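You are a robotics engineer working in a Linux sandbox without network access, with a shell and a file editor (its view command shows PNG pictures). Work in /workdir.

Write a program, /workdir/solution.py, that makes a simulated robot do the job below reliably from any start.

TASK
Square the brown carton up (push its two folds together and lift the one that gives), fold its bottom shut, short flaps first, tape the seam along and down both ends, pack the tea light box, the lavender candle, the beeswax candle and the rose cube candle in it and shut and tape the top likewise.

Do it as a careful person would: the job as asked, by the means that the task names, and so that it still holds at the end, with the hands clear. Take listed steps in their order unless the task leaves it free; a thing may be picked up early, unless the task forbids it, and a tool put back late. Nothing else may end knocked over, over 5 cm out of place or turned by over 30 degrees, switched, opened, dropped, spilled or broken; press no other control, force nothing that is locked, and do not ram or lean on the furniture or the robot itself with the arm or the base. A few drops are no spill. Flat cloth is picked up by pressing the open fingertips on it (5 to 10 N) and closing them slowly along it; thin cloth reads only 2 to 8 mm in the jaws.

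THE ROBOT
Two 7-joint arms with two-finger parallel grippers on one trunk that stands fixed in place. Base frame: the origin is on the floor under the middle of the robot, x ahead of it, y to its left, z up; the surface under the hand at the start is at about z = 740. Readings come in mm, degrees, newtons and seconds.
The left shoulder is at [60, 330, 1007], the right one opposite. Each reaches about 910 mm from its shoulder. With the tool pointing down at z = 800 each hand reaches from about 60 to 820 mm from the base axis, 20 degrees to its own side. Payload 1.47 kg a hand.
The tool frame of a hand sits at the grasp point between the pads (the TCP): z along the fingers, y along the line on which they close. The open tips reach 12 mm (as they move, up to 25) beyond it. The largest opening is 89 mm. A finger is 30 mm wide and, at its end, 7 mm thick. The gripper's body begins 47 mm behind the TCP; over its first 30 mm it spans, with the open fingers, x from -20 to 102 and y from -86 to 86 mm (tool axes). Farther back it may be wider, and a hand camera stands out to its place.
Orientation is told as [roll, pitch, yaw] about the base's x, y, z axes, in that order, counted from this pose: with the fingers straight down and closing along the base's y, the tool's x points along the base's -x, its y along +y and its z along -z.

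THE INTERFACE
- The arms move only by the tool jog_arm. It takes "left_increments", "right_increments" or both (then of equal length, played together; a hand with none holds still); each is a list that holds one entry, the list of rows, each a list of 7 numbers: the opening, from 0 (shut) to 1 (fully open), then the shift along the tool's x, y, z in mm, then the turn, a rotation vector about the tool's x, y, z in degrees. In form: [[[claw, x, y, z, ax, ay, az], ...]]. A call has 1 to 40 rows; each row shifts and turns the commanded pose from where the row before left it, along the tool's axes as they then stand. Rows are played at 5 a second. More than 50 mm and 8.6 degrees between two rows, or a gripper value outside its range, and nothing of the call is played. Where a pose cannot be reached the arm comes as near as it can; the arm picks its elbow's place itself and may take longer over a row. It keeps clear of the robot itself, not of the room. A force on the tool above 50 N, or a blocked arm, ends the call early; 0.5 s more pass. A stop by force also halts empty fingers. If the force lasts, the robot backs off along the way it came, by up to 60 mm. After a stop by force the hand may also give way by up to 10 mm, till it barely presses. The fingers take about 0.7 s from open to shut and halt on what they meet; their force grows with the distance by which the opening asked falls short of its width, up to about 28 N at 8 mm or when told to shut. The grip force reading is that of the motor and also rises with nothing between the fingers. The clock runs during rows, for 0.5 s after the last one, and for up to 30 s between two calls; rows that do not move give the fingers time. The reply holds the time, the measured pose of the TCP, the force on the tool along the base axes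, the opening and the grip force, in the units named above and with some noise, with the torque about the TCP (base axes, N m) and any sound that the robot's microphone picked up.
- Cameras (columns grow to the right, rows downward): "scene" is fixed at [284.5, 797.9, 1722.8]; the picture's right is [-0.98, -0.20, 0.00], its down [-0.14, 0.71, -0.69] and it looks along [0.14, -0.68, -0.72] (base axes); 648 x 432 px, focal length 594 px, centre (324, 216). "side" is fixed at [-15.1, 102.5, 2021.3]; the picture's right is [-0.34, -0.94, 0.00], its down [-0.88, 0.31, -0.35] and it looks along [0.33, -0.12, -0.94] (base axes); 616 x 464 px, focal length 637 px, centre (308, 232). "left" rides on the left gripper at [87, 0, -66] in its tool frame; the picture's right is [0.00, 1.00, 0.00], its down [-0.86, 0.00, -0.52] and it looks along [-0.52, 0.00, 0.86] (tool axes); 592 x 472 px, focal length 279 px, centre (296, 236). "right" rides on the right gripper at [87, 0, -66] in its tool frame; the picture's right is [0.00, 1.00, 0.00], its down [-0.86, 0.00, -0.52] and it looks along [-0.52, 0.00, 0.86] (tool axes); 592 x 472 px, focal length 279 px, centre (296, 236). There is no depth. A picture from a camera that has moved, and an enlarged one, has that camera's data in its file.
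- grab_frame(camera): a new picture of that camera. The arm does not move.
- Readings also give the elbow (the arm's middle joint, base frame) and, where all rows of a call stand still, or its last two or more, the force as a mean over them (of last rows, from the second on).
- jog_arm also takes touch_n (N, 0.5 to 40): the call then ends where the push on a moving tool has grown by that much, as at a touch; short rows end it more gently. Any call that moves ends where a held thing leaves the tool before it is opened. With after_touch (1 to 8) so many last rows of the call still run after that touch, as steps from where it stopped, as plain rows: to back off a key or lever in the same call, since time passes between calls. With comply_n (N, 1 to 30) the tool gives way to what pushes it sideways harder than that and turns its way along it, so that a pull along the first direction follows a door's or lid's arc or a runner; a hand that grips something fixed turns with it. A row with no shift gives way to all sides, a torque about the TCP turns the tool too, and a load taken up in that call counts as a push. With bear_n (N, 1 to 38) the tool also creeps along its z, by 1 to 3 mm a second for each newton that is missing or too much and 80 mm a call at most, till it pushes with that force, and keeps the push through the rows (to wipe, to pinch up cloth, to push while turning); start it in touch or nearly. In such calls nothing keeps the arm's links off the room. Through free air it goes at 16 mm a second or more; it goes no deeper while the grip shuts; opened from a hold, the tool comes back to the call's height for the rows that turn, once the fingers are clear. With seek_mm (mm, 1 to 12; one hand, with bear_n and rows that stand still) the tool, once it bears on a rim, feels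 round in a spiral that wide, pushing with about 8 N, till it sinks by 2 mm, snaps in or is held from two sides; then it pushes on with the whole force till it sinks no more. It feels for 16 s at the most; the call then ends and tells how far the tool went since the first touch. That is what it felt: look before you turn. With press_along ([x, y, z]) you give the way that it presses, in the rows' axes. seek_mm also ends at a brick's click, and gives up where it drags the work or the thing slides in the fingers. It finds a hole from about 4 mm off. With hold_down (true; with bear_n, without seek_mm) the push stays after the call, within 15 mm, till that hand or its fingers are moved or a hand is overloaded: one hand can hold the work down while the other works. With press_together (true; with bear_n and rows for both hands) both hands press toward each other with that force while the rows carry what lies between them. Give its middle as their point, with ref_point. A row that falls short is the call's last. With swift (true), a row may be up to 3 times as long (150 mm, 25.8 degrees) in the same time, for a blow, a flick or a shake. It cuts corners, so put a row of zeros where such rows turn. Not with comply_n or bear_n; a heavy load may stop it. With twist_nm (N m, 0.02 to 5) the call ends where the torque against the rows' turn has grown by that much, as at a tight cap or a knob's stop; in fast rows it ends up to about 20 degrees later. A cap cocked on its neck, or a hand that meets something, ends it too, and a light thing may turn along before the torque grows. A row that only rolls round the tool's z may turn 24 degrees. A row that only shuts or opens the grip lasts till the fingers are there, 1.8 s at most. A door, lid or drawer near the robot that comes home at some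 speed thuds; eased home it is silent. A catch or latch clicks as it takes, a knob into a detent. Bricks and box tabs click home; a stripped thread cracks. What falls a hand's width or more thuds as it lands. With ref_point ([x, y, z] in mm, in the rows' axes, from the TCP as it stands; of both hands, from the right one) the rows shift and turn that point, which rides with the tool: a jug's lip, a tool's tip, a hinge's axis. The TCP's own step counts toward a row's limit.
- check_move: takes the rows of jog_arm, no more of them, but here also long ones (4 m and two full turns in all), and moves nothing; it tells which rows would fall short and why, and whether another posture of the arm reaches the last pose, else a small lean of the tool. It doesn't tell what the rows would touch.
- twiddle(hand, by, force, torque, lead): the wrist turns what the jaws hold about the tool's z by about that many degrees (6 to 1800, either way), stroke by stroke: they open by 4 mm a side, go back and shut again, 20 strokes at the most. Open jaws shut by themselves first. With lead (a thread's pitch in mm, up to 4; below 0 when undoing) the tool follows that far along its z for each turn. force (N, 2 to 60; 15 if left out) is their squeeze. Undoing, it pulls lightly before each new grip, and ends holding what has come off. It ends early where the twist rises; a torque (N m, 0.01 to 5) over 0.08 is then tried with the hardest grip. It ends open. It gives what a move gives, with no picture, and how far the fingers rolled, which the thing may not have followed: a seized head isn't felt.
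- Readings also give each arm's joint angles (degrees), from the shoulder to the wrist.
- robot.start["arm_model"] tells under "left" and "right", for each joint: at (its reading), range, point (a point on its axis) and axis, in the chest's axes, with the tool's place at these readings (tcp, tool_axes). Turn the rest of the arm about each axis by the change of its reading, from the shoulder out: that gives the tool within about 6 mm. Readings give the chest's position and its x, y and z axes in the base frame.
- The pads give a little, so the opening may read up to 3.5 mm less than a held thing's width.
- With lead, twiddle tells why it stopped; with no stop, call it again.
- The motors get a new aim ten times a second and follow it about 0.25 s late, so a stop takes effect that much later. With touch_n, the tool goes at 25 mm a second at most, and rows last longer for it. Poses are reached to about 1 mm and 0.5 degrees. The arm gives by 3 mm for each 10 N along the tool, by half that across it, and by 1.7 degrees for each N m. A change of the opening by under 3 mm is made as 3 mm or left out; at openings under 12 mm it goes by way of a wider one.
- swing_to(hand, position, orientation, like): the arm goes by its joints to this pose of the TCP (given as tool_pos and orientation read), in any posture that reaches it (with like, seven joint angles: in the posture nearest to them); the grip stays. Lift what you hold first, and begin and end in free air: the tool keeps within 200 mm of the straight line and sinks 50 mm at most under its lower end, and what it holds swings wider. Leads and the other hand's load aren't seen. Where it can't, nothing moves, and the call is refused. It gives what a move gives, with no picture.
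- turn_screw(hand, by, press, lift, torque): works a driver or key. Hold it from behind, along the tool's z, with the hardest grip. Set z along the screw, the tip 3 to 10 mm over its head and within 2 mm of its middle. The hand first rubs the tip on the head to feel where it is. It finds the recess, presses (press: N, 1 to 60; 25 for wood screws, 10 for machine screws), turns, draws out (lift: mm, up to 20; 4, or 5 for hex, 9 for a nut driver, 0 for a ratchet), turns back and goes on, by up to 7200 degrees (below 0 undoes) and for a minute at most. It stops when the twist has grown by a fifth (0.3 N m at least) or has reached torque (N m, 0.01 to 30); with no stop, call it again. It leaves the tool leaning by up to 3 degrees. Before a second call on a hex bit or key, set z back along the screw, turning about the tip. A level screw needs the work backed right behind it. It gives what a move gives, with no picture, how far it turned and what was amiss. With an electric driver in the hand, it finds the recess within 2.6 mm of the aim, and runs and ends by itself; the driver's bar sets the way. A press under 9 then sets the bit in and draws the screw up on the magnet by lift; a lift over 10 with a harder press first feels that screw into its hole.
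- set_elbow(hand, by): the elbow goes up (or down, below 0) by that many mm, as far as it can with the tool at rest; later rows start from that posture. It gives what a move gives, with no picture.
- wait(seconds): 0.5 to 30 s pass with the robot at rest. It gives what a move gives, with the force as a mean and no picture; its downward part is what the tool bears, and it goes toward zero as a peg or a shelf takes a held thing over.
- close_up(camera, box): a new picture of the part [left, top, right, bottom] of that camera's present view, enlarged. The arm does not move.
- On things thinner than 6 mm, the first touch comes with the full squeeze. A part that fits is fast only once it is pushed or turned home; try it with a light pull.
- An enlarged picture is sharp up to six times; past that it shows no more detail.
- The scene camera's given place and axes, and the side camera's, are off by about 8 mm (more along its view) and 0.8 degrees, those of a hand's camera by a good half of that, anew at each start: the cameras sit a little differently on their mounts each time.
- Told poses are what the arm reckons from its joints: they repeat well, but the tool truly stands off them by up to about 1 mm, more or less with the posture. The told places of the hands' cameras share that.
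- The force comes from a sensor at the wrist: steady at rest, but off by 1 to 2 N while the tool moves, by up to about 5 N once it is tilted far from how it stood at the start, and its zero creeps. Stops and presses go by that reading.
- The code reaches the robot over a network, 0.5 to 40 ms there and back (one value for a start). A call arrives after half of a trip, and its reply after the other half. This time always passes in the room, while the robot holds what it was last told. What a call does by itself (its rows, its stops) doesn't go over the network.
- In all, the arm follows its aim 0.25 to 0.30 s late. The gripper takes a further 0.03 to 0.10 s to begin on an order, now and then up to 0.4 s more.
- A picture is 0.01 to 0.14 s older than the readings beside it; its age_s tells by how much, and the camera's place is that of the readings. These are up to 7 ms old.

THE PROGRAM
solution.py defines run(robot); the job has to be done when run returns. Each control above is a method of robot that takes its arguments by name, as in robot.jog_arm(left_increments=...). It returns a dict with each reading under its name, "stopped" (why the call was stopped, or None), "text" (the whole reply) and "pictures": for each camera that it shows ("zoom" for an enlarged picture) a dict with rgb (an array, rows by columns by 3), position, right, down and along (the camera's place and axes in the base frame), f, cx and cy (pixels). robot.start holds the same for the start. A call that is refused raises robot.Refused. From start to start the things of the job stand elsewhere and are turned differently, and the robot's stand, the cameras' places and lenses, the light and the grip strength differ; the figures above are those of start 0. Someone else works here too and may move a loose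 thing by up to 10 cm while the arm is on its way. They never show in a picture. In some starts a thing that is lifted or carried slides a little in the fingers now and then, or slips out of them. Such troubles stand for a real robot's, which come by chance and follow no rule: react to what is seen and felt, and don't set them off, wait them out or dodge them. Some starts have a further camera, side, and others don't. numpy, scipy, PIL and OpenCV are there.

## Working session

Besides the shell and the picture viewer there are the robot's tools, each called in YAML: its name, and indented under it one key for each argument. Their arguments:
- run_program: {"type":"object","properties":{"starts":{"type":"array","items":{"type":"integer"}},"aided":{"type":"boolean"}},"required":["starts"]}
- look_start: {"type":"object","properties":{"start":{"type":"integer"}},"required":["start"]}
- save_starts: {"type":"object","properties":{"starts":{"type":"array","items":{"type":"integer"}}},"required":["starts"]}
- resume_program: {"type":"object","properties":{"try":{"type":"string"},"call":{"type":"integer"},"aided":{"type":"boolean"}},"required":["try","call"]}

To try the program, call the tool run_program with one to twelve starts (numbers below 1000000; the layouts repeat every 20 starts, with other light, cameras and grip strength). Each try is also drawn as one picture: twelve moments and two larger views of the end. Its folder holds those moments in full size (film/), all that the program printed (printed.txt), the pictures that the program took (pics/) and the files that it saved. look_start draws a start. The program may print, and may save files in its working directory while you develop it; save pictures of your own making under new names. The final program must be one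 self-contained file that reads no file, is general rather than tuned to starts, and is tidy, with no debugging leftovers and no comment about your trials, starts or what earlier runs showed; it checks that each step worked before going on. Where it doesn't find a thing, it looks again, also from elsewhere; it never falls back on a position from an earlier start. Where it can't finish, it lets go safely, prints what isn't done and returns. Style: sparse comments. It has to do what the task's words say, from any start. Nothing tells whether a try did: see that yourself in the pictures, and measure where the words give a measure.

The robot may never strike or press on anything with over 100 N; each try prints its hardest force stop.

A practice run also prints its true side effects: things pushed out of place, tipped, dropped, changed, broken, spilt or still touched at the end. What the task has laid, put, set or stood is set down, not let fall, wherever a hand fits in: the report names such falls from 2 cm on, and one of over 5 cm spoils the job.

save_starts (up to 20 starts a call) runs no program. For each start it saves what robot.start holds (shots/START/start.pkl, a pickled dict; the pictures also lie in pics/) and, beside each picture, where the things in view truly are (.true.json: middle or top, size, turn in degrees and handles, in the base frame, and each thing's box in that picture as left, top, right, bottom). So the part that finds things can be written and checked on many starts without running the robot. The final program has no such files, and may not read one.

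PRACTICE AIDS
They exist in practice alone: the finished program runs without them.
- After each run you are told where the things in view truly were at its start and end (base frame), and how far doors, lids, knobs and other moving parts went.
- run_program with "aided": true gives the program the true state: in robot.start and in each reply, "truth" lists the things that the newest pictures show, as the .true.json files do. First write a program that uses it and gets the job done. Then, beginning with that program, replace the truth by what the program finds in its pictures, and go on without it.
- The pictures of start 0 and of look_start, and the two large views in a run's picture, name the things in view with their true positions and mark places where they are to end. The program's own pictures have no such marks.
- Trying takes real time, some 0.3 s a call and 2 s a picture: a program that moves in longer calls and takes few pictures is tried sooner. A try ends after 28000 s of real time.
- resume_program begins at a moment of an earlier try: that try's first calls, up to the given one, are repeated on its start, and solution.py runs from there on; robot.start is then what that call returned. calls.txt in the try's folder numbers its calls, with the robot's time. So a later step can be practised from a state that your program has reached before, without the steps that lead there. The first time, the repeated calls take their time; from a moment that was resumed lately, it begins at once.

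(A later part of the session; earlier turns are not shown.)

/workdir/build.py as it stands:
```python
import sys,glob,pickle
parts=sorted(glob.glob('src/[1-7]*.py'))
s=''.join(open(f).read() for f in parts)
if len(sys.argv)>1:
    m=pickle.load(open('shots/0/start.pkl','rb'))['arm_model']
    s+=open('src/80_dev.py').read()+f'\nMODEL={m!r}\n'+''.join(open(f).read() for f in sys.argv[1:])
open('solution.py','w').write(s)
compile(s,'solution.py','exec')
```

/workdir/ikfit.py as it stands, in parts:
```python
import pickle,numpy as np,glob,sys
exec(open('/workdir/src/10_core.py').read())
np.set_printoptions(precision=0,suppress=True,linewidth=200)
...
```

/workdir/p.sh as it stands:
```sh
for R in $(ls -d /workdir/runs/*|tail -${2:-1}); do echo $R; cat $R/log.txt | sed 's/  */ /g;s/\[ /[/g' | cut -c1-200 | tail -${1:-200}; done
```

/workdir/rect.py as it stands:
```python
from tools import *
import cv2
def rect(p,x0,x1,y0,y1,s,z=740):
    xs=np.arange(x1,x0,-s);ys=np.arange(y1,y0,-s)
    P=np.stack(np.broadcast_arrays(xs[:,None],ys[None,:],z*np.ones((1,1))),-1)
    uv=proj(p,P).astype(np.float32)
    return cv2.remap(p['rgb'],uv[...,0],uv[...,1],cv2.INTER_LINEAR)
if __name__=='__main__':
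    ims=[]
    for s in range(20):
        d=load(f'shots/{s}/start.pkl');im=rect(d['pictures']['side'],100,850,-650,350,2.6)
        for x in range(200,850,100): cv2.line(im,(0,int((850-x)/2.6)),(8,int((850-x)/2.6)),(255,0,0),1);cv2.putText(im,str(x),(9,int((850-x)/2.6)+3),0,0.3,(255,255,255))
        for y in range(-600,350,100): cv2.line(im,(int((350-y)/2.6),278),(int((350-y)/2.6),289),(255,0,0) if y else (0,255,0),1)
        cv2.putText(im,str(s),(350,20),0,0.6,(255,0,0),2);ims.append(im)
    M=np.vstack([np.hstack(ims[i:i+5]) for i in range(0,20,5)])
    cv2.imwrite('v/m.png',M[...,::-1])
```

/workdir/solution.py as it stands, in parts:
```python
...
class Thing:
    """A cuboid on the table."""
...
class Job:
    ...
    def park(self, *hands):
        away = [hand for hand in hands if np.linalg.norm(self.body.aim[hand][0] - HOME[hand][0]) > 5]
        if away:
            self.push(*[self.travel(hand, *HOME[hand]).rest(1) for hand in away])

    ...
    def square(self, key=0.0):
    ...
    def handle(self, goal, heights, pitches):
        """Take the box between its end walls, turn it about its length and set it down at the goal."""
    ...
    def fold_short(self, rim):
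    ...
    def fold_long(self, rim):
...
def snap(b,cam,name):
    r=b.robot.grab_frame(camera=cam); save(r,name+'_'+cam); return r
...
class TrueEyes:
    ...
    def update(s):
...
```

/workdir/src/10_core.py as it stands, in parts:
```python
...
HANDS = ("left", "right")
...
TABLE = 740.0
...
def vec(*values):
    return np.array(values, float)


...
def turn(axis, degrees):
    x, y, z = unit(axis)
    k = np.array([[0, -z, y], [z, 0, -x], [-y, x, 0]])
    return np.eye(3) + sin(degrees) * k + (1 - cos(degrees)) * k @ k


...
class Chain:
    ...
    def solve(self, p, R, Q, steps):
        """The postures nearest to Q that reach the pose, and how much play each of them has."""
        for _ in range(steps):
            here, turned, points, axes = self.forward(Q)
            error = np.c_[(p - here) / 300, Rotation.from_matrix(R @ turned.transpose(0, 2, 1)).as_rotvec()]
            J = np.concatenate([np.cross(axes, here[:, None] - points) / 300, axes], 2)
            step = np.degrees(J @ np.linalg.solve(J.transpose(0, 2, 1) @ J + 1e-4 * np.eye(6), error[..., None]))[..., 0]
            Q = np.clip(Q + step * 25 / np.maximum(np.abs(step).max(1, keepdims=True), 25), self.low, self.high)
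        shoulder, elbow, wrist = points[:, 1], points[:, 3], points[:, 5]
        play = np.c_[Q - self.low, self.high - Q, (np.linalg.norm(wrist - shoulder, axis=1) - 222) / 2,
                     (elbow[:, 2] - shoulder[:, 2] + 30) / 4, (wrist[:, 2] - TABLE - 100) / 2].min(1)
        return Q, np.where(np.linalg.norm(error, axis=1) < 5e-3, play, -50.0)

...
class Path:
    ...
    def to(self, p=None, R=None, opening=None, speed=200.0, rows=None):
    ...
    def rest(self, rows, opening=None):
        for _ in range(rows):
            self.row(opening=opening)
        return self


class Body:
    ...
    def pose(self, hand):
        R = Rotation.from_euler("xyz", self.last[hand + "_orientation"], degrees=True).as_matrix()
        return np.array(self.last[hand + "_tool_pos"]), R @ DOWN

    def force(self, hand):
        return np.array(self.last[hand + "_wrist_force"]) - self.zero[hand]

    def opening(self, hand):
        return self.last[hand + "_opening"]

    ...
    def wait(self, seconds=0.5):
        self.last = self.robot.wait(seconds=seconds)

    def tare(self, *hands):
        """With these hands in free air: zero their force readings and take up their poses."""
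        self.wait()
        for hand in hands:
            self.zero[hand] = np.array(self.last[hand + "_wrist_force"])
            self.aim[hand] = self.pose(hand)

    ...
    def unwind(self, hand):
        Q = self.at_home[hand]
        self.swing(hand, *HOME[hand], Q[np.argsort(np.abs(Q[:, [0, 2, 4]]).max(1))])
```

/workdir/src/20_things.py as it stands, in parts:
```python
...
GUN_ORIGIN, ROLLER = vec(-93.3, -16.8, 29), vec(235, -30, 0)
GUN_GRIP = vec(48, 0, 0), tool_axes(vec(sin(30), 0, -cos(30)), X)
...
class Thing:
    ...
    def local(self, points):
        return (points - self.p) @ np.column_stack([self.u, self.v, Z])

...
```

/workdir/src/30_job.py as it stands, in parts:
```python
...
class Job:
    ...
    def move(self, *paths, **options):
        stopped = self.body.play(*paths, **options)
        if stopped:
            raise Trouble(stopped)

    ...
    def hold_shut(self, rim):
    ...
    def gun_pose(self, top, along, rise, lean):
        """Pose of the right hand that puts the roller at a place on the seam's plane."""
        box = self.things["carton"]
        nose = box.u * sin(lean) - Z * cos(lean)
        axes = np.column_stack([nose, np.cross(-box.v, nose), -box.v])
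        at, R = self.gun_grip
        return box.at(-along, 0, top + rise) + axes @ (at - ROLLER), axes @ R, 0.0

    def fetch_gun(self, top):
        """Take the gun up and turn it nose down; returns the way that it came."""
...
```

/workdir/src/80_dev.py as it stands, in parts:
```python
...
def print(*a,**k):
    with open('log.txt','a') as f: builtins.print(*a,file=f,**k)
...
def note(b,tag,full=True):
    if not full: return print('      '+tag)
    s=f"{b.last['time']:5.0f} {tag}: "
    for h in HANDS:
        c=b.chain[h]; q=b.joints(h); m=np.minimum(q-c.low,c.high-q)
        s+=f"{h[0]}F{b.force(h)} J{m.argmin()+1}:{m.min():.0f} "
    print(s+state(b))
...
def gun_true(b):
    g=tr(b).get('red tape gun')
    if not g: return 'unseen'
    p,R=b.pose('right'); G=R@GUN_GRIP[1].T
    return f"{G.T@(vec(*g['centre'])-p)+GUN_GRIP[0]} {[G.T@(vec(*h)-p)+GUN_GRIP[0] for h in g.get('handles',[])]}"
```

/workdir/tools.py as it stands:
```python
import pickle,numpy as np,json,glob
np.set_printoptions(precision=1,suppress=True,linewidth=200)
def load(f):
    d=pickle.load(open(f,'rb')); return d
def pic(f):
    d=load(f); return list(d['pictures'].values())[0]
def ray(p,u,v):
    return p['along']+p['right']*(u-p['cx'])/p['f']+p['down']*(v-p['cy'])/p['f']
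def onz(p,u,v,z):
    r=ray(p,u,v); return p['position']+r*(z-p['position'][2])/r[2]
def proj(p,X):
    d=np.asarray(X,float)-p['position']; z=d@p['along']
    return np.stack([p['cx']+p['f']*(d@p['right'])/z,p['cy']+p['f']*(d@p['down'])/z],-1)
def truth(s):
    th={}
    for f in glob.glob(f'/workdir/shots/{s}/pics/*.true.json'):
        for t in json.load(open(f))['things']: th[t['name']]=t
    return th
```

View /workdir/start0/pics/000_side.png

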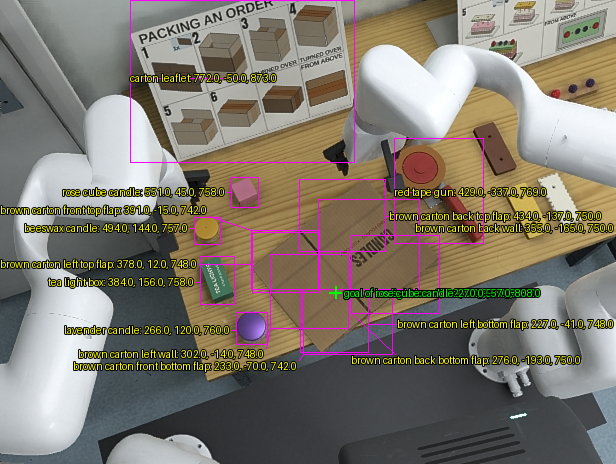

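View /workdir/v/m.png

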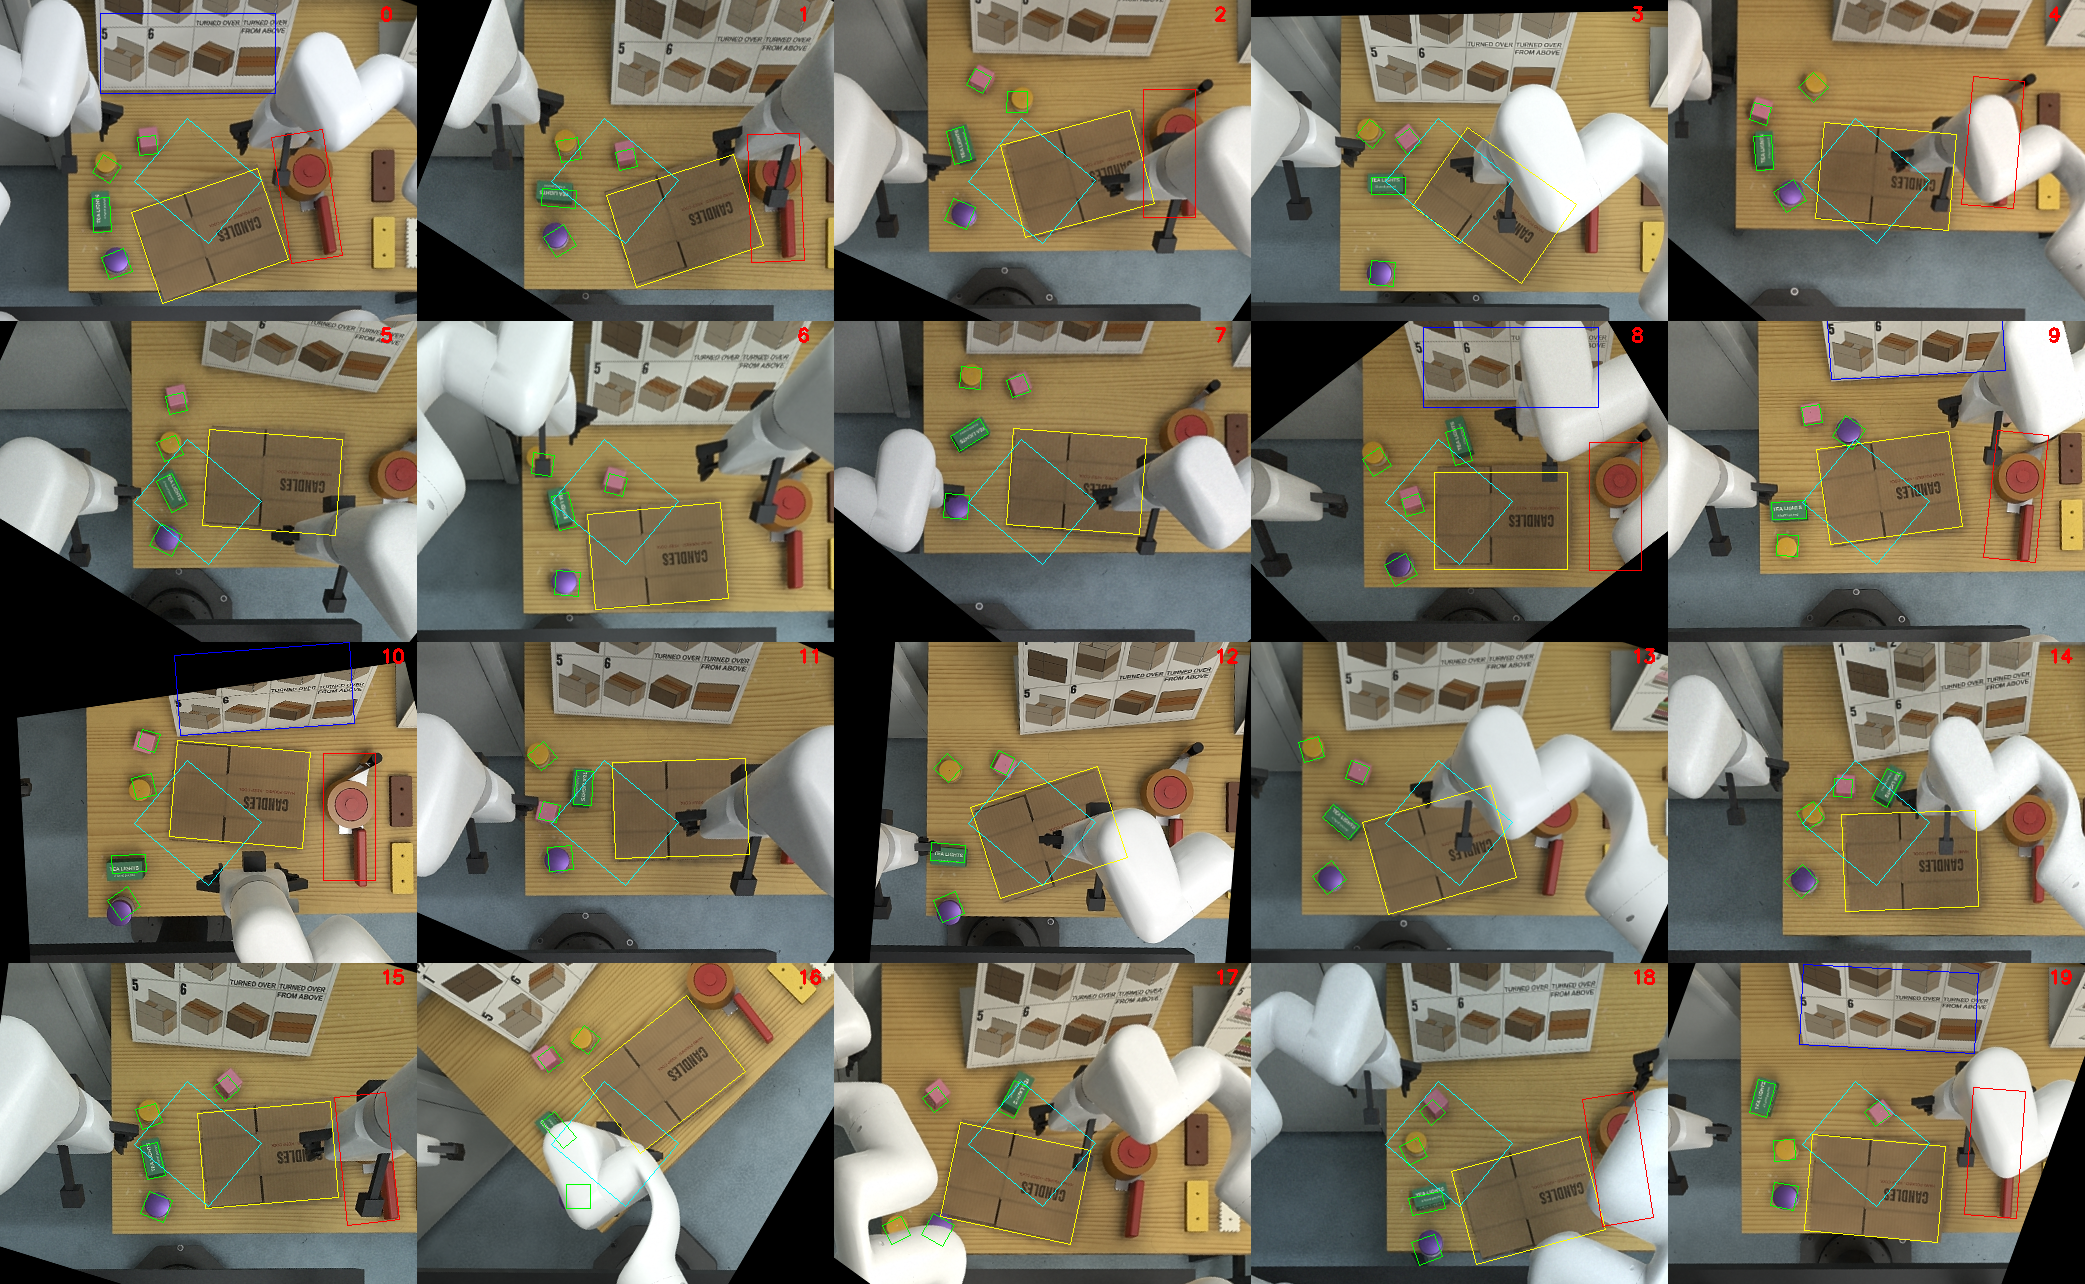

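```bash
cd /workdir && cat lay.py && cat src/m2.py && python3 -c "
from tools import *
for s in (0,4):
    for n,t in truth(s).items(): print(s,n,{k:v for k,v in t.items() if k not in ('name','box')})
" | cut -c1-260
```

```text
from rect import *
import sys
ims=[]
S=2.4
def px(x,y): return (int((400-y)/S),int((900-x)/S))
for s in range(20):
    d=load(f'shots/{s}/start.pkl');p=d['pictures'].get('side') or d['pictures']['scene'];im=np.ascontiguousarray(rect(p,130,900,-600,400,S))
    T=truth(s)
    def box(c,yaw,a,b,col,off=0):
        u=np.array([np.cos(np.radians(yaw)),np.sin(np.radians(yaw))]);v=np.array([-u[1],u[0]]);c=np.array(c[:2])+off*u
        cv2.polylines(im,[np.array([px(*(c+i*a/2*u+j*b/2*v)) for i,j in((1,1),(1,-1),(-1,-1),(-1,1))])],True,col,1)
    for n,t in T.items():
        if n=='brown carton': box(t['centre'],t['yaw'],320,231,(255,255,0),65)
        elif n=='red tape gun': box(t['centre'],t['yaw'],307,125,(255,0,0))
        elif n=='carton leaflet': box(t['centre'],t['yaw'],420,193,(0,0,255))
        elif 'candle' in n or 'tea' in n: box(t['centre'],t['yaw'],*t['size'][:2],(0,255,0))
    box((465,-75),-40,197,231,(0,255,255))
    cv2.putText(im,str(s),(380,20),0,0.6,(255,0,0),2);ims.append(im)
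M=np.vstack([np.hstack(ims[i:i+5]) for i in range(0,20,5)])
cv2.imwrite('v/m.png',M[...,::-1])
def test(b,j):
    print(b.joints('left'), b.chain['left'].forward(b.joints('left')[None])[2][0])
    snap(b,'scene','a'); snap(b,'side','a')
0 brown carton {'centre': [312.0, -43.0, 742.0], 'size': [190.0, 101.0, 4.0], 'yaw': -71.0, 'tilt': 0, 'foot_top_z': [740.0, 743.0]}
0 tea light box {'centre': [384.0, 156.0, 758.0], 'size': [82.0, 42.0, 36.0], 'yaw': 3.0, 'tilt': 0, 'foot_top_z': [740.0, 776.0]}
0 brown carton inside {'top': [270.0, -57.0, 808.0], 'size': [178.0, 118.0], 'yaw': -71.0}
0 lavender candle {'centre': [266.0, 120.0, 760.0], 'size': [58.0, 58.0, 40.0], 'yaw': -69.0, 'tilt': 0, 'foot_top_z': [740.0, 780.0]}
0 beeswax candle {'centre': [494.0, 144.0, 757.0], 'size': [50.0, 50.0, 35.0], 'yaw': -33.0, 'tilt': 0, 'foot_top_z': [740.0, 775.0]}
0 rose cube candle {'centre': [551.0, 45.0, 758.0], 'size': [44.0, 44.0, 36.0], 'yaw': -173.0, 'tilt': 0, 'foot_top_z': [740.0, 776.0]}
0 brown carton back top flap {'centre': [434.0, -137.0, 750.0], 'handles': [[458.0, -129.0, 750.0]], 'moves': 'turns', 'axis': [-0.33, 0.94, 0.0], 'pivot': [403.0, -148.0, 750.0], 'now': 0.0, 'shut_open': [90.0, 0.0]}
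0 brown carton back wall {'centre': [355.0, -165.0, 750.0], 'moves': 'turns', 'axis': [-0.94, -0.33, 0.0], 'pivot': [387.0, -255.0, 748.0], 'now': 178.0, 'shut_open': [90.0, 0.0]}
0 red tape gun {'centre': [429.0, -337.0, 769.0], 'size': [307.0, 125.0, 58.0], 'yaw': 9.0, 'tilt': 0, 'foot_top_z': [740.0, 798.0], 'handles': [[339.0, -369.0, 769.0]]}
0 brown carton back bottom flap {'centre': [276.0, -193.0, 750.0], 'handles': [[263.0, -230.0, 750.0]], 'moves': 'turns', 'axis': [0.33, -0.94, 0.0], 'pivot': [308.0, -182.0, 750.0], 'now': 0.0, 'shut_open': [90.0, 0.0]}
0 brown carton front top flap {'centre': [391.0, -15.0, 742.0], 'handles': [[415.0, -6.0, 742.0]], 'moves': 'turns', 'axis': [0.33, -0.94, 0.0], 'pivot': [360.0, -26.0, 742.0], 'now': 0.0, 'shut_open': [90.0, 0.0]}
0 brown carton left top flap {'centre': [378.0, 12.0, 748.0], 'handles': [[401.0, 21.0, 748.0]], 'moves': 'turns', 'axis': [-0.33, 0.94, -0.03], 'pivot': [346.0, 1.0, 748.0], 'now': 0.0, 'shut_open': [90.0, 0.0]}
0 brown carton left wall {'centre': [302.0, -14.0, 748.0], 'moves': 'turns', 'axis': [-0.94, -0.33, 0.0], 'pivot': [324.0, -76.0, 748.0], 'now': 2.0, 'shut_open': [90.0, 0.0]}
0 brown carton front bottom flap {'centre': [233.0, -70.0, 742.0], 'handles': [[200.0, -50.0, 742.0]], 'moves': 'turns', 'axis': [-0.33, 0.94, 0.0], 'pivot': [264.0, -59.0, 742.0], 'now': 0.0, 'shut_open': [90.0, 0.0]}
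0 brown carton left bottom flap {'centre': [227.0, -41.0, 748.0], 'handles': [[210.0, -68.0, 749.0]], 'moves': 'turns', 'axis': [0.33, -0.94, 0.03], 'pivot': [258.0, -30.0, 748.0], 'now': 0.0, 'shut_open': [90.0, 0.0]}
0 carton leaflet {'centre': [772.0, -50.0, 873.0], 'size': [420.0, 193.0, 265.0], 'yaw': -90.0, 'tilt': 0, 'foot_top_z': [740.0, 1005.0]}
4 brown carton {'centre': [482.0, -59.0, 742.0], 'size': [190.0, 101.0, 4.0], 'yaw': -95.0, 'tilt': 0, 'foot_top_z': [740.0, 743.0]}
4 tea light box {'centre': [532.0, 170.0, 758.0], 'size': [82.0, 42.0, 36.0], 'yaw': 4.0, 'tilt': 0, 'foot_top_z': [740.0, 776.0]}
4 brown carton inside {'top': [437.0, -55.0, 808.0], 'size': [178.0, 118.0], 'yaw': -95.0}
4 lavender candle {'centre': [429.0, 107.0, 760.0], 'size': [58.0, 58.0, 40.0], 'yaw': -58.0, 'tilt': 0, 'foot_top_z': [740.0, 780.0]}
4 beeswax candle {'centre': [690.0, 51.0, 757.0], 'size': [50.0, 50.0, 35.0], 'yaw': 45.0, 'tilt': 0, 'foot_top_z': [740.0, 775.0]}
4 rose cube candle {'centre': [627.0, 178.0, 758.0], 'size': [44.0, 44.0, 36.0], 'yaw': -107.0, 'tilt': 0, 'foot_top_z': [740.0, 776.0]}
4 brown carton back wall {'centre': [471.0, -188.0, 750.0], 'moves': 'turns', 'axis': [-1.0, 0.08, 0.0], 'pivot': [463.0, -283.0, 748.0], 'now': 178.0, 'shut_open': [90.0, 0.0]}
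4 brown carton back bottom flap {'centre': [387.0, -181.0, 750.0], 'handles': [[360.0, -210.0, 750.0]], 'moves': 'turns', 'axis': [-0.08, -1.0, 0.0], 'pivot': [421.0, -184.0, 750.0], 'now': 0.0, 'shut_open': [90.0, 0.0]}
4 brown carton front bottom flap {'centre': [398.0, -52.0, 742.0], 'handles': [[376.0, -19.0, 742.0]], 'moves': 'turns', 'axis': [0.08, 1.0, 0.0], 'pivot': [431.0, -55.0, 742.0], 'now': 0.0, 'shut_open': [90.0, 0.0]}
4 brown carton left wall {'centre': [484.0, -29.0, 748.0], 'moves': 'turns', 'axis': [-1.0, 0.08, 0.0], 'pivot': [479.0, -94.0, 748.0], 'now': 2.0, 'shut_open': [90.0, 0.0]}
4 brown carton left bottom flap {'centre': [404.0, -22.0, 748.0], 'handles': [[378.0, -41.0, 749.0]], 'moves': 'turns', 'axis': [-0.08, -1.0, 0.03], 'pivot': [438.0, -25.0, 748.0], 'now': 0.0, 'shut_open': [90.0, 0.0]}
4 brown carton back top flap {'centre': [555.0, -195.0, 750.0], 'handles': [[579.0, -197.0, 750.0]], 'moves': 'turns', 'axis': [0.08, 1.0, 0.0], 'pivot': [522.0, -192.0, 750.0], 'now': 0.0, 'shut_open': [90.0, 0.0]}
4 brown carton front top flap {'centre': [565.0, -66.0, 742.0], 'handles': [[590.0, -68.0, 742.0]], 'moves': 'turns', 'axis': [-0.08, -1.0, 0.0], 'pivot': [532.0, -63.0, 742.0], 'now': 0.0, 'shut_open': [90.0, 0.0]}
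4 brown carton left top flap {'centre': [564.0, -35.0, 748.0], 'handles': [[588.0, -37.0, 748.0]], 'moves': 'turns', 'axis': [0.08, 1.0, -0.03], 'pivot': [531.0, -33.0, 748.0], 'now': 0.0, 'shut_open': [90.0, 0.0]}
4 red tape gun {'centre': [557.0, -381.0, 769.0], 'size': [307.0, 125.0, 58.0], 'yaw': -5.0, 'tilt': 0, 'foot_top_z': [740.0, 798.0], 'handles': [[463.0, -390.0, 769.0]]}
```

```bash
cd /workdir && python3 - <<'E'
s=open('src/10_core.py').read()
old=s[s.index("            step = np.degrees(J @ np.linalg.solve"):s.index("        return Q, np.where(")]
new='''            metric = J.transpose(0, 2, 1) @ J + 1e-4 * np.eye(6)
            step = np.degrees(J @ np.linalg.solve(metric, error[..., None]))[..., 0]
            Q = np.clip(Q + step * 25 / np.maximum(np.abs(step).max(1, keepdims=True), 25), self.low, self.high)
        shoulder, elbow, wrist = points[:, 1], points[:, 3], points[:, 5]
        play = np.c_[Q - self.low, self.high - Q, (np.linalg.norm(wrist - shoulder, axis=1) - 222) / 2,
                     (elbow[:, 2] - shoulder[:, 2] + 30) / 4, (wrist[:, 2] - TABLE - 100) / 2,
                     200 * np.sqrt(np.linalg.eigvalsh(metric)[:, 0]) - 20].min(1)
'''
s=s.replace(old,new)
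open('src/10_core.py','w').write(s)
E
cp src/m1.py src/t9.py
cat > src/m1.py <<'E'
def test(b,j):
    for h in HANDS: b.unwind(h)
    j.square()
    j.park(*HANDS); snap(b,'side','sq'); j.eyes.update()
    print(j.things['carton'].p,j.things['carton'].yaw)
    j.handle(Thing('lying',(510,-90),-78),(68.5,68.5),(0,0))
    j.handle(Thing('standing',(510,-90),-78),(68.5,116),(50,-40))
    j.park(*HANDS); b.wait(); j.eyes.update()
    print(j.things['carton'].p,j.things['carton'].yaw)
    j.fold_short(166.7); j.fold_long(166.7)
    j.park(*HANDS); b.wait(); j.eyes.update()
    print(j.things['carton'].p,j.things['carton'].yaw)
E
grep -n "handle(" runs/02[5-9]*/solution.py 2>/dev/null | grep -v def | head; ls runs/029_start4 | head -20; python3 build.py src/m1.py
```

```text
runs/025_start4/solution.py:644:    j.handle(W,(68.5,68.5),(0,0))
runs/025_start4/solution.py:645:    j.handle(W,(68.5,116),(55,-35)); j.height=232
runs/026_start4/solution.py:640:    j.handle(W,(68.5,68.5),(0,0))
runs/026_start4/solution.py:641:    j.handle(W,(68.5,116),(55,-35)); j.height=232
runs/027_start4/solution.py:705:    j.handle(Thing('lying',*W),(68.5,68.5),(0,0))
runs/027_start4/solution.py:706:    j.handle(Thing('standing',*W),(68.5,116),(55,-35))
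runs/029_start4/solution.py:705:    j.handle(Thing('lying',*W),(68.5,68.5),(0,0))
runs/029_start4/solution.py:706:    j.handle(Thing('standing',*W),(68.5,116),(50,-40))
calls.txt
film
film.png
log.txt
printed.txt
rec.pkl
solution.py
```

run_program:
  starts: [4]
  aided: true

```text
start 4: the program ran to its end; ended at 234 s after 95 calls; force stops 0; side effects: none; picture: runs/034_start4/film.png
truly, at the start (base frame, mm): brown carton middle [482.0, -59.0, 742.0], turned -95.0 degrees; tea light box middle [532.0, 170.0, 758.0], turned 4.0 degrees; brown carton inside top [437.0, -55.0, 808.0], turned -95.0 degrees; lavender candle middle [429.0, 107.0, 760.0], turned -58.0 degrees; beeswax candle middle [690.0, 51.0, 757.0], turned 45.0 degrees; rose cube candle middle [627.0, 178.0, 758.0], turned -107.0 degrees; brown carton back wall middle [471.0, -188.0, 750.0], turned to 178.0 degrees (shut 90.0, open 0.0); brown carton back bottom flap middle [387.0, -181.0, 750.0], turned to 0.0 degrees (shut 90.0, open 0.0); brown carton front bottom flap middle [398.0, -52.0, 742.0], turned to 0.0 degrees (shut 90.0, open 0.0); brown carton left wall middle [484.0, -29.0, 748.0], turned to 2.0 degrees (shut 90.0, open 0.0); brown carton left bottom flap middle [404.0, -22.0, 748.0], turned to 0.0 degrees (shut 90.0, open 0.0); brown carton back top flap middle [555.0, -195.0, 750.0], turned to 0.0 degrees (shut 90.0, open 0.0); brown carton front top flap middle [565.0, -66.0, 742.0], turned to 0.0 degrees (shut 90.0, open 0.0); brown carton left top flap middle [564.0, -35.0, 748.0], turned to 0.0 degrees (shut 90.0, open 0.0); red tape gun middle [557.0, -381.0, 769.0], turned -5.0 degrees
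truly, at the end (base frame, mm): brown carton middle [443.0, -103.0, 856.0], turned -78.0 degrees; tea light box middle [532.0, 170.0, 758.0], turned 4.0 degrees; brown carton inside top [508.0, -89.0, 901.0], turned -78.0 degrees; lavender candle middle [429.0, 107.0, 760.0], turned -58.0 degrees; beeswax candle middle [690.0, 51.0, 757.0], turned 45.0 degrees; rose cube candle middle [627.0, 178.0, 758.0], turned -107.0 degrees; brown carton right bottom flap middle [522.0, -151.0, 903.0], turned to 89.8 degrees (shut 90.0, open 0.0); brown carton right wall middle [529.0, -184.0, 856.0], turned to 90.0 degrees (shut 90.0, open 0.0); brown carton front bottom flap middle [466.0, -98.0, 930.0], turned to 45.4 degrees (shut 90.0, open 0.0); brown carton back bottom flap middle [551.0, -80.0, 930.0], turned to 45.2 degrees (shut 90.0, open 0.0); red tape gun middle [557.0, -381.0, 769.0], turned -5.0 degrees; brown carton right top flap middle [529.0, -184.0, 777.0], turned to -0.0 degrees (shut 90.0, open 0.0); brown carton back wall middle [574.0, -75.0, 856.0], turned to 90.0 degrees (shut 90.0, open 0.0); brown carton left bottom flap middle [495.0, -27.0, 903.0], turned to 89.7 degrees (shut 90.0, open 0.0); yellow wax sponge middle [460.0, -511.0, 747.0], turned 0.0 degrees; brown carton front top flap middle [444.0, -103.0, 773.0], turned to 1.6 degrees (shut 90.0, open 0.0)
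truly, parts that move: brown carton back wall turns from 90 (shut) to 0 (open) degrees: 178 at the start, 46.3 to 178 on the way, 90 at the end; brown carton back bottom flap turns from 90 (shut) to 0 (open) degrees: 0 at the start, 0 to 78.7 on the way, 45.2 at the end; brown carton front bottom flap turns from 90 (shut) to 0 (open) degrees: 0 at the start, 0 to 79.1 on the way, 45.4 at the end; brown carton left wall turns from 90 (shut) to 0 (open) degrees: 2 at the start, 2 to 133.7 on the way, 90 at the end; brown carton left bottom flap turns from 90 (shut) to 0 (open) degrees: 0 at the start, 0 to 148.8 on the way, 89.7 at the end; brown carton back top flap turns from 90 (shut) to 0 (open) degrees: 0 at the start, 0 to 1.1 on the way, -0 at the end; brown carton front top flap turns from 90 (shut) to 0 (open) degrees: 0 at the start, 0 to 1.6 on the way, 1.6 at the end; brown carton left top flap turns from 90 (shut) to 0 (open) degrees: 0 at the start, 0 to 0 on the way, 0 at the end
```

```bash
cd /workdir && sh p.sh
```

```text
/workdir/runs/034_start4
 limber left [30] [8. -13. -7. 120. -2. 73. 1.]
 limber right [30] [2. -13. -2. 120. -1. 73. 0.]
 32 folds {'left': np.float64(0.02358138433419299), 'right': np.float64(0.4935309421957754)}: lF[0.1 5.6 1.5] J4:61 rF[-1.2 -5.6 0.7] J4:37 C[483, -58, 742] y-95 t0 Bw=178 Lw=2 
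 34 sq 2 Fr=20.7 du=-2.8 dz=0.9: lF[0.5 18.6 5. ] J4:62 rF[-3.2 -20.4 2. ] J4:38 C[484, -57, 742] y-95 t0 Bw=178 Lw=2 
 36 sq 8 Fr=20.8 du=-2.4 dz=-1.4: lF[1. 19.3 5. ] J4:62 rF[-2.6 -20.8 0.6] J4:38 C[485, -56, 745] y-95 t2 Bw=178 Lw=2 
 38 sq 14 Fr=20.7 du=-1.0 dz=-2.4: lF[-0.2 18. 6.2] J4:62 rF[-2.7 -20.8 1.7] J4:38 C[485, -56, 749] y-95 t4 Bw=178 Lw=2 
 40 sq 22 Fr=16.2 du=2.3 dz=-2.1: lF[0.9 13.2 4.4] J4:61 rF[-1.9 -16.5 2.1] J4:38 C[485, -54, 754] y-95 t7 Bw=178 Lw=2 
 42 sq 30 Fr=14.7 du=7.1 dz=-2.0: lF[1.6 11.5 3.8] J4:61 rF[-1.6 -15.3 2.7] J4:39 C[485, -51, 759] y-95 t10 Bw=178 Lw=2 
 44 sq 40 Fr=11.2 du=15.1 dz=-0.3: lF[0.2 17.5 6.1] J4:62 rF[-1.2 -12.1 2.9] J4:40 C[485, -56, 765] y-95 t14 Bw=178 Lw=2 
 46 sq 50 Fr=15.1 du=24.8 dz=1.2: lF[0.4 24.6 6.8] J4:63 rF[-1.4 -17.4 5.1] J4:41 C[485, -60, 770] y-95 t17 Bw=178 Lw=2 
 48 sq 60 Fr=2.0 du=5.2 dz=0.6: lF[-0.5 3.7 2.2] J4:62 rF[-0.4 -2.6 0.8] J4:42 C[480, -95, 743] y-95 t1 Bw=124 Lw=56 
 50 sq 70 Fr=1.9 du=2.4 dz=-1.4: lF[-0.3 4.8 3.8] J4:59 rF[0.1 -2.8 1. ] J4:43 C[479, -107, 742] y-95 t0 Bw=112 Lw=68 
 52 sq 80 Fr=7.9 du=4.8 dz=-2.2: lF[-1.2 10.8 4. ] J4:58 rF[-1.2 -4.8 7.2] J4:44 C[479, -118, 742] y-95 t0 Bw=103 Lw=77 
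 54 sq 90 Fr=11.0 du=4.2 dz=-0.7: lF[-1.3 9.3 -1. ] J4:57 rF[-1.5 -3.3 11. ] J4:45 C[479, -120, 742] y-95 t0 Bw=92 Lw=88 
 56 sq 97 Fr=12.4 du=1.5 dz=0.0: lF[-1.9 6.1 -3.4] J4:56 rF[-1.6 -0.7 12.6] J4:46 C[478, -123, 743] y-95 t0 Bw=83 Lw=97 
 58 sq 97 Fr=12.3 du=1.2 dz=-0.1: lF[-1.7 5.9 -3.2] J4:56 rF[-1.5 -0.6 12.5] J4:46 C[478, -123, 743] y-94 t0 Bw=83 Lw=97 
 60 left away: lF[-2.9 1.7 -2.1] J4:51 rF[-1.2 0.3 12.1] J4:46 C[478, -123, 742] y-94 t0 Bw=83 Lw=97 
 62 sq 104 Fr=11.0 du=118.3 dz=0.3: lF[-3. 1.7 -2.4] J4:51 rF[-1.1 1.1 11.1] J4:46 C[478, -123, 742] y-94 t0 Bw=76 Lw=104 
 64 sq 111 Fr=9.2 du=118.8 dz=1.0: lF[-2.8 1.7 -2.3] J4:51 rF[-0.5 1.7 9.2] J4:47 C[479, -123, 742] y-94 t0 Bw=69 Lw=111 
 66 sq 118 Fr=7.7 du=119.3 dz=1.8: lF[-3. 1.9 -2.2] J4:51 rF[-0.6 2.3 7.5] J4:48 C[479, -123, 742] y-94 t0 Bw=62 Lw=118 
 68 sq 125 Fr=5.1 du=119.0 dz=2.0: lF[-2.8 1.9 -2. ] J4:51 rF[0.8 1.6 5.1] J4:48 C[479, -123, 742] y-94 t0 Bw=55 Lw=125 
 73 sq 133 Fr=0.7 du=122.7 dz=-0.6: lF[-3. 1.8 -2.2] J4:51 rF[-0.3 -0.4 1.4] J4:48 C[479, -123, 742] y-94 t0 Bw=46 Lw=134 
 93 squared: lF[-3.1 1.9 -2.1] J4:51 rF[0.1 0.1 -0.1] J4:49 C[479, -108, 742] y-95 t0 Bw=89 Lw=91 
[479. -108. 740.] -95.0
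 limber left [30] [-3. -13. 3. 120. 1. 73. -1.]
 limber right [30] [2. -13. -2. 120. -1. 73. 0.]
 111 squeeze -1.5 3.5: lF[0.1 3.4 0.8] J4:59 rF[0. -3.6 -0.3] J4:40 C[480, -108, 742] y-95 t0 Bw=90 Lw=90 
 112 squeeze -3.1 5.4: lF[-0.3 5.5 1.2] J4:59 rF[-0.5 -5.4 0. ] J4:40 C[480, -108, 742] y-95 t0 Bw=90 Lw=90 
 116 turned: lF[-0.6 4.9 -0.5] J4:52 rF[0.8 -5.2 -0.2] J4:60 C[510, -90, 753] y-78 t0 Bw=90 Lw=90 
 118 down: lF[-0.7 4.6 0.9] J4:52 rF[0.4 -5.1 0.2] J4:60 C[511, -90, 742] y-78 t0 Bw=90 Lw=90 
 122 free: lF[0.2 -0.2 0. ] J4:48 rF[0. 0.1 -0.2] J4:62 C[510, -90, 742] y-78 t0 Bw=91 Lw=89 
 limber left [7] [-78. -36. 61. 119. 31. 82. -27.]
 limber right [24] [-40. -17. 35. 120. 10. 74. -9.]
 141 squeeze -1.5 3.1: lF[-0.5 3.2 -1. ] J5:38 rF[1. -2.9 -0.4] J4:38 C[510, -90, 742] y-78 t0 Bw=90 Lw=90 
 142 squeeze -3.2 5.4: lF[-0.6 5.5 -0.4] J5:37 rF[1.3 -5.1 -0.4] J4:38 C[510, -90, 742] y-78 t0 Bw=90 Lw=90 
 148 turned: lF[-2. 3.7 -5.9] J3:54 rF[1. -6. -1.2] J4:43 C[445, -103, 869] y-78 t91 Bw=90 Lb=1 Lw=90 
 150 down: lF[-2.5 5.3 -3.8] J3:54 rF[1.1 -6.7 0.5] J4:44 C[446, -104, 857] y-78 t90 Bt=1 Bw=90 Lb=1 Lw=90 
 154 free: lF[-0.6 -1.7 -5.9] J1:56 rF[-0.2 -0.3 -0.8] J4:40 C[444, -104, 856] y-78 t90 Bt=1 Bw=90 Lb=1 Lw=90 
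[509.3 -90.1 740. ] -78.0
 limber left [30] [-3. -13. 3. 120. 1. 73. -1.]
 limber right [30] [-3. -13. 3. 120. 1. 73. -1.]
 174 short 15: lF[-1.1 3.6 1.1] J7:55 rF[0.7 -3.4 0.2] J4:69 C[444, -103, 856] y-78 t90 Bt=1 Bw=90 Lb=15 Lw=90 Rb=14 
 180 short 155: lF[-0.1 -1.4 2.8] J7:51 rF[0.1 2.3 2.5] J4:62 C[444, -103, 856] y-78 t90 Bt=1 Bw=90 Ft=1 Lb=145 Lw=90 Rb=145 
 197 short free: lF[-0.1 0.1 -0.1] J7:52 rF[-0.3 -0.1 0. ] J4:69 C[444, -103, 856] y-78 t90 Bw=90 Ft=1 Lb=90 Lw=90 Rb=90 
 limber left [30] [-3. -14. 2. 121. 1. 73. -0.]
 limber right [30] [-1. -13. 2. 120. 0. 73. 0.]
 211 long 15: lF[4.5 0.6 -0.5] J7:60 rF[-4. -1.1 1.5] J4:39 C[444, -103, 856] y-78 t90 Bb=10 Bw=90 Fb=11 Ft=1 Lb=90 Lw=90 Rb=90 
 213 long 50: lF[3.4 2.2 6.5] J7:62 rF[-4.1 -1.2 5.3] J4:42 C[444, -103, 856] y-78 t90 Bb=38 Bt=1 Bw=90 Fb=43 Ft=1 Lb=90 Lw=90 Rb=90 
 215 long 85: lF[-0.4 2.1 7.2] J7:64 rF[1.2 1. 7.1] J4:44 C[444, -103, 856] y-78 t90 Bb=77 Bw=90 Fb=78 Ft=1 Lb=90 Lw=90 Rb=90 
 227 long free: lF[0. 0. -0.4] J4:57 rF[0.2 -0.3 -0.2] J4:35 C[443, -103, 856] y-78 t90 Bb=45 Bw=90 Fb=45 Ft=2 Lb=90 Lw=90 Rb=90 
[508.3 -89.1 740. ] -78.0
 233.8 END: l [468.6 330.5 1030. ] F[2.4 -2. 2.6] o0.0 | r [469.6 -329.3 1030.3] F[0. -0.3 -0.2] o0.0 | C[443, -103, 856] y-78 t90 Bb=45 Bw=90 Fb=45 Ft=2 Lb=90 Rb=90 
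```

```bash
cd /workdir
grep -m8 -E "folds|sq " runs/024_start4/log.txt | cut -c1-170
cat > src/m1.py <<'E'
def test(b,j):
    j.things['carton']=box=Thing('standing',(508.3,-89.1),-78); box.size[2]=215; top=170.2
    way=j.fetch_gun(top)
    j.hold_shut(166.7); box.size[2]=171
    T=turn(Y,-3.9); j.gun_grip=(T@(GUN_GRIP[0]-vec(2.5,0,3.7)),T@GUN_GRIP[1])
    def go(*marks,speed=30):
        path=b.path('right')
        for m in marks: path.to(*j.gun_pose(top,*m),speed=speed)
        j.move(path.rest(2)); tell(marks[-1])
    def tell(m):
        p,R=b.pose('right'); P=box.local(p+R@j.gun_grip[1].T@(ROLLER-j.gun_grip[0])); F=b.force('right')
        note(b,f"{np.array(m)} at {-P[0]:.1f} {P[2]-top:.1f} v{P[1]:.1f} F {-F@box.u:.1f} {F[2]:.1f} o{b.opening('right')} {b.last.get('heard','')}")
    print(gun_true(b)); snap(b,'right','hub')
    go((-135,-55,-20),speed=80); b.tare('right'); go((-105,-55,-20)); go((-105,-10,-20))
    go((-105,0,-20),(-105,8,-20),speed=15); go((-103,14,-18),(-94,14,-15),speed=15); go((-90,8,-12),speed=15)
    go((-35,8,0))
    snap(b,'side','half')
E
python3 build.py src/m1.py
```

```text
   30 folds {'left': np.float64(0.03209981655425054), 'right': np.float64(0.4429879957159528)}: lF[0.4 6.  1.5] J4:61 rF[-0.5 -6.7  0.2] J4:37 C[482, -58, 742] y-95 t0 Bw
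   32 sq 2 Fr=19.2 du=-2.6 dz=0.6: lF[-0.2 18.1  5.8] J4:62 rF[ -1.9 -19.1   1. ] J4:37 C[483, -57, 742] y-95 t0 Bw=178 Lw=2 
   34 sq 8 Fr=21.0 du=-3.1 dz=-0.8: lF[ 0.3 18.9  6. ] J4:62 rF[ -2.5 -21.    0.8] J4:38 C[484, -57, 742] y-95 t0 Bw=173 Lw=7 
   36 sq 14 Fr=18.9 du=-2.7 dz=-1.9: lF[ 2.5 16.   3.9] J4:62 rF[ -2.2 -18.8   2.2] J4:38 C[484, -56, 742] y-95 t0 Bw=167 Lw=13 
   38 sq 22 Fr=12.7 du=-1.9 dz=-2.0: lF[ 2.3 11.4  1.9] J4:62 rF[ -1.7 -12.7   2.3] J4:38 C[484, -56, 742] y-95 t0 Bw=159 Lw=21 
   40 sq 30 Fr=9.6 du=-1.0 dz=-2.9: lF[2.2 9.8 2.4] J4:61 rF[-0.9 -9.7  2.3] J4:39 C[483, -56, 742] y-95 t0 Bw=152 Lw=28 
   42 sq 40 Fr=8.7 du=0.7 dz=-3.1: lF[ 0.6 11.3  5.3] J4:63 rF[-1.4 -8.7  3.1] J4:40 C[482, -68, 742] y-95 t0 Bw=142 Lw=38 
   44 sq 50 Fr=9.0 du=1.6 dz=-3.3: lF[ 0.  13.2  8.1] J4:64 rF[-1.  -8.7  4.4] J4:41 C[482, -80, 742] y-95 t0 Bw=132 Lw=48 
```

resume_program:
  try: "034_start4"
  call: 95
  aided: true

```text
start 4: the program ran to its end; ended at 293 s after 26 calls; force stops 0; side effects: order carton back bottom is still touched; order carton front bottom is still touched; oc gun is still touched; picture: runs/035_start4/film.png
truly, at the start (base frame, mm): brown carton middle [482.0, -59.0, 742.0], turned -95.0 degrees; tea light box middle [532.0, 170.0, 758.0], turned 4.0 degrees; brown carton inside top [437.0, -55.0, 808.0], turned -95.0 degrees; lavender candle middle [429.0, 107.0, 760.0], turned -58.0 degrees; beeswax candle middle [690.0, 51.0, 757.0], turned 45.0 degrees; rose cube candle middle [627.0, 178.0, 758.0], turned -107.0 degrees; brown carton back wall middle [471.0, -188.0, 750.0], turned to 178.0 degrees (shut 90.0, open 0.0); brown carton back bottom flap middle [387.0, -181.0, 750.0], turned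 to 0.0 degrees (shut 90.0, open 0.0); brown carton front bottom flap middle [398.0, -52.0, 742.0], turned to 0.0 degrees (shut 90.0, open 0.0); brown carton left wall middle [484.0, -29.0, 748.0], turned to 2.0 degrees (shut 90.0, open 0.0); brown carton left bottom flap middle [404.0, -22.0, 748.0], turned to 0.0 degrees (shut 90.0, open 0.0); brown carton back top flap middle [555.0, -195.0, 750.0], turned to 0.0 degrees (shut 90.0, open 0.0); brown carton front top flap middle [565.0, -66.0, 742.0], turned to 0.0 degrees (shut 90.0, open 0.0); brown carton left top flap middle [564.0, -35.0, 748.0], turned to 0.0 degrees (shut 90.0, open 0.0); red tape gun middle [557.0, -381.0, 769.0], turned -5.0 degrees
truly, at the end (base frame, mm): brown carton middle [445.0, -103.0, 856.0], turned -78.0 degrees; tea light box middle [532.0, 170.0, 758.0], turned 4.0 degrees; brown carton inside top [510.0, -88.0, 901.0], turned -78.0 degrees; lavender candle middle [429.0, 107.0, 760.0], turned -58.0 degrees; beeswax candle middle [690.0, 51.0, 757.0], turned 45.0 degrees; rose cube candle middle [627.0, 178.0, 758.0], turned -107.0 degrees; brown carton left bottom flap middle [497.0, -27.0, 903.0], turned to 90.0 degrees (shut 90.0, open 0.0); red tape gun middle [525.0, -168.0, 1061.0], turned 104.0 degrees; brown carton front bottom flap middle [478.0, -96.0, 907.0], turned to 90.4 degrees (shut 90.0, open 0.0); brown carton back bottom flap middle [544.0, -82.0, 907.0], turned to 90.4 degrees (shut 90.0, open 0.0); brown carton left wall middle [490.0, 6.0, 856.0], turned to 89.6 degrees (shut 90.0, open 0.0); brown carton back wall middle [576.0, -75.0, 856.0], turned to 90.4 degrees (shut 90.0, open 0.0); brown carton right bottom flap middle [524.0, -151.0, 903.0],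 turned to 90.0 degrees (shut 90.0, open 0.0); brown carton left top flap middle [490.0, 6.0, 777.0], turned to 0.0 degrees (shut 90.0, open 0.0); brown carton front top flap middle [445.0, -103.0, 773.0], turned to -0.5 degrees (shut 90.0, open 0.0); carton leaflet middle [889.0, -205.0, 873.0], turned -92.0 degrees
truly, parts that move: brown carton back wall turns from 90 (shut) to 0 (open) degrees: 178 at the start, 46.3 to 178 on the way, 90.4 at the end; brown carton back bottom flap turns from 90 (shut) to 0 (open) degrees: 0 at the start, 0 to 90.4 on the way, 90.4 at the end; brown carton front bottom flap turns from 90 (shut) to 0 (open) degrees: 0 at the start, 0 to 90.4 on the way, 90.4 at the end; brown carton left wall turns from 90 (shut) to 0 (open) degrees: 2 at the start, 2 to 133.7 on the way, 89.6 at the end; brown carton left bottom flap turns from 90 (shut) to 0 (open) degrees: 0 at the start, 0 to 148.8 on the way, 90 at the end; brown carton back top flap turns from 90 (shut) to 0 (open) degrees: 0 at the start, 0 to 2 on the way, 2 at the end; brown carton front top flap turns from 90 (shut) to 0 (open) degrees: 0 at the start, -0.5 to 1.6 on the way, -0.5 at the end; brown carton left top flap turns from 90 (shut) to 0 (open) degrees: 0 at the start, 0 to 0 on the way, 0 at the end
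```

```bash
cd /workdir && sh p.sh
```

```text
/workdir/runs/035_start4
 limber right [19, -16] [96. -60. -62. 116. -50. 99. 43.]
 244 gripped 22.0: lF[0.2 -0.1 0.2] J4:60 rF[0. 0.1 2. ] J4:36 C[443, -103, 856] y-78 t90 Bw=90 Fb=45 Ft=2 
 256 upright 22.0: lF[0.3 0.1 0.3] J4:60 rF[-0.1 -0.1 -4.3] J7:35 C[443, -103, 856] y-78 t90 Bb=45 Bw=90 Fb=45 Lb=90 Lw=90 
 limber left [30] [-3. -13. 3. 120. 1. 73. -1.]
 272 held: lF[-1.3 1.1 15. ] J4:60 rF[-0.3 -0.2 0.3] J7:35 C[445, -103, 856] y-78 t90 Bb=90 Bt=2 Bw=90 Fb=90 Lb=90 Lw=90 
[95.6 16.4 -3.1] [array([2.6, -0.5, 4.9])]
 275 [-135 -55 -20] at -136.5 -56.6 v-1.4 F -0.1 0.2 o22.0 : lF[-1.3 1. 15.2] J4:60 rF[-0.2 -0.1 0.2] J4:38 C[445, -103, 856] y-78 t90 Bb=90 Bt=2 Bw=90 Fb=90 Lb=90 Lw=90 
 278 [-105 -55 -20] at -112.4 -56.6 v1.7 F -5.0 0.6 o22.0 : lF[-1.3 1.3 14.9] J4:60 rF[1.2 -4.9 0.6] J4:37 C[445, -103, 856] y-78 t90 Bb=90 Bt=2 Bw=90 Fb=90 Lb=90 Lw=90 
 280 [-105 -10 -20] at -111.7 -11.8 v1.8 F -4.8 -0.6 o22.4 rip, rip: lF[-1.3 1.4 15.1] J4:60 rF[1.3 -4.6 -0.6] J4:39 C[445, -103, 856] y-78 t90 Bb=90 Bt=2 Bw=90 Fb=90 Lb=90 Lw=90 
 282 [-105 8 -20] at -105.1 8.6 v0.9 F -0.2 -0.3 o22.0 : lF[-1.2 1. 14.8] J4:60 rF[0.4 -0.1 -0.3] J4:40 C[445, -103, 856] y-78 t90 Bb=90 Bt=2 Bw=90 Fb=90 Lb=90 Lw=90 
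 286 [-94 14 -15] at -92.9 14.3 v-0.3 F -0.2 -0.2 o22.0 : lF[-1.3 1.2 14.9] J4:60 rF[0. -0.2 -0.2] J4:40 C[445, -103, 856] y-78 t90 Bb=90 Bt=2 Bw=90 Fb=90 Lb=90 Lw=90 
 288 [-90 8 -12] at -88.1 10.1 v1.2 F -0.7 5.5 o22.0 rip: lF[-1. 0.9 14.5] J4:60 rF[0.5 -0.6 5.5] J4:40 C[445, -103, 856] y-78 t90 Bb=90 Bt=2 Bw=90 Fb=90 Lb=90 Lw=90 
 292 [-35 8 0] at -32.3 10.4 v1.5 F -0.7 7.2 o22.0 rip, rip: lF[-1. 0.9 14.7] J4:60 rF[0.4 -0.6 7.2] J4:42 C[445, -103, 856] y-78 t90 Bb=90 Bt=2 Bw=90 Fb=90 Lb=90 Lw=90 
 293.0 END: l [497.5 -28. 936.3] F[-1. 0.6 14.8] o35.2 | r [522.9 -151.2 1109.7] F[0.4 -0.6 7.1] o22.0 | C[445, -103, 856] y-78 t90 Bb=90 Bt=2 Bw=90 Fb=90 Lb=90 Lw=90 Rb=90 
```

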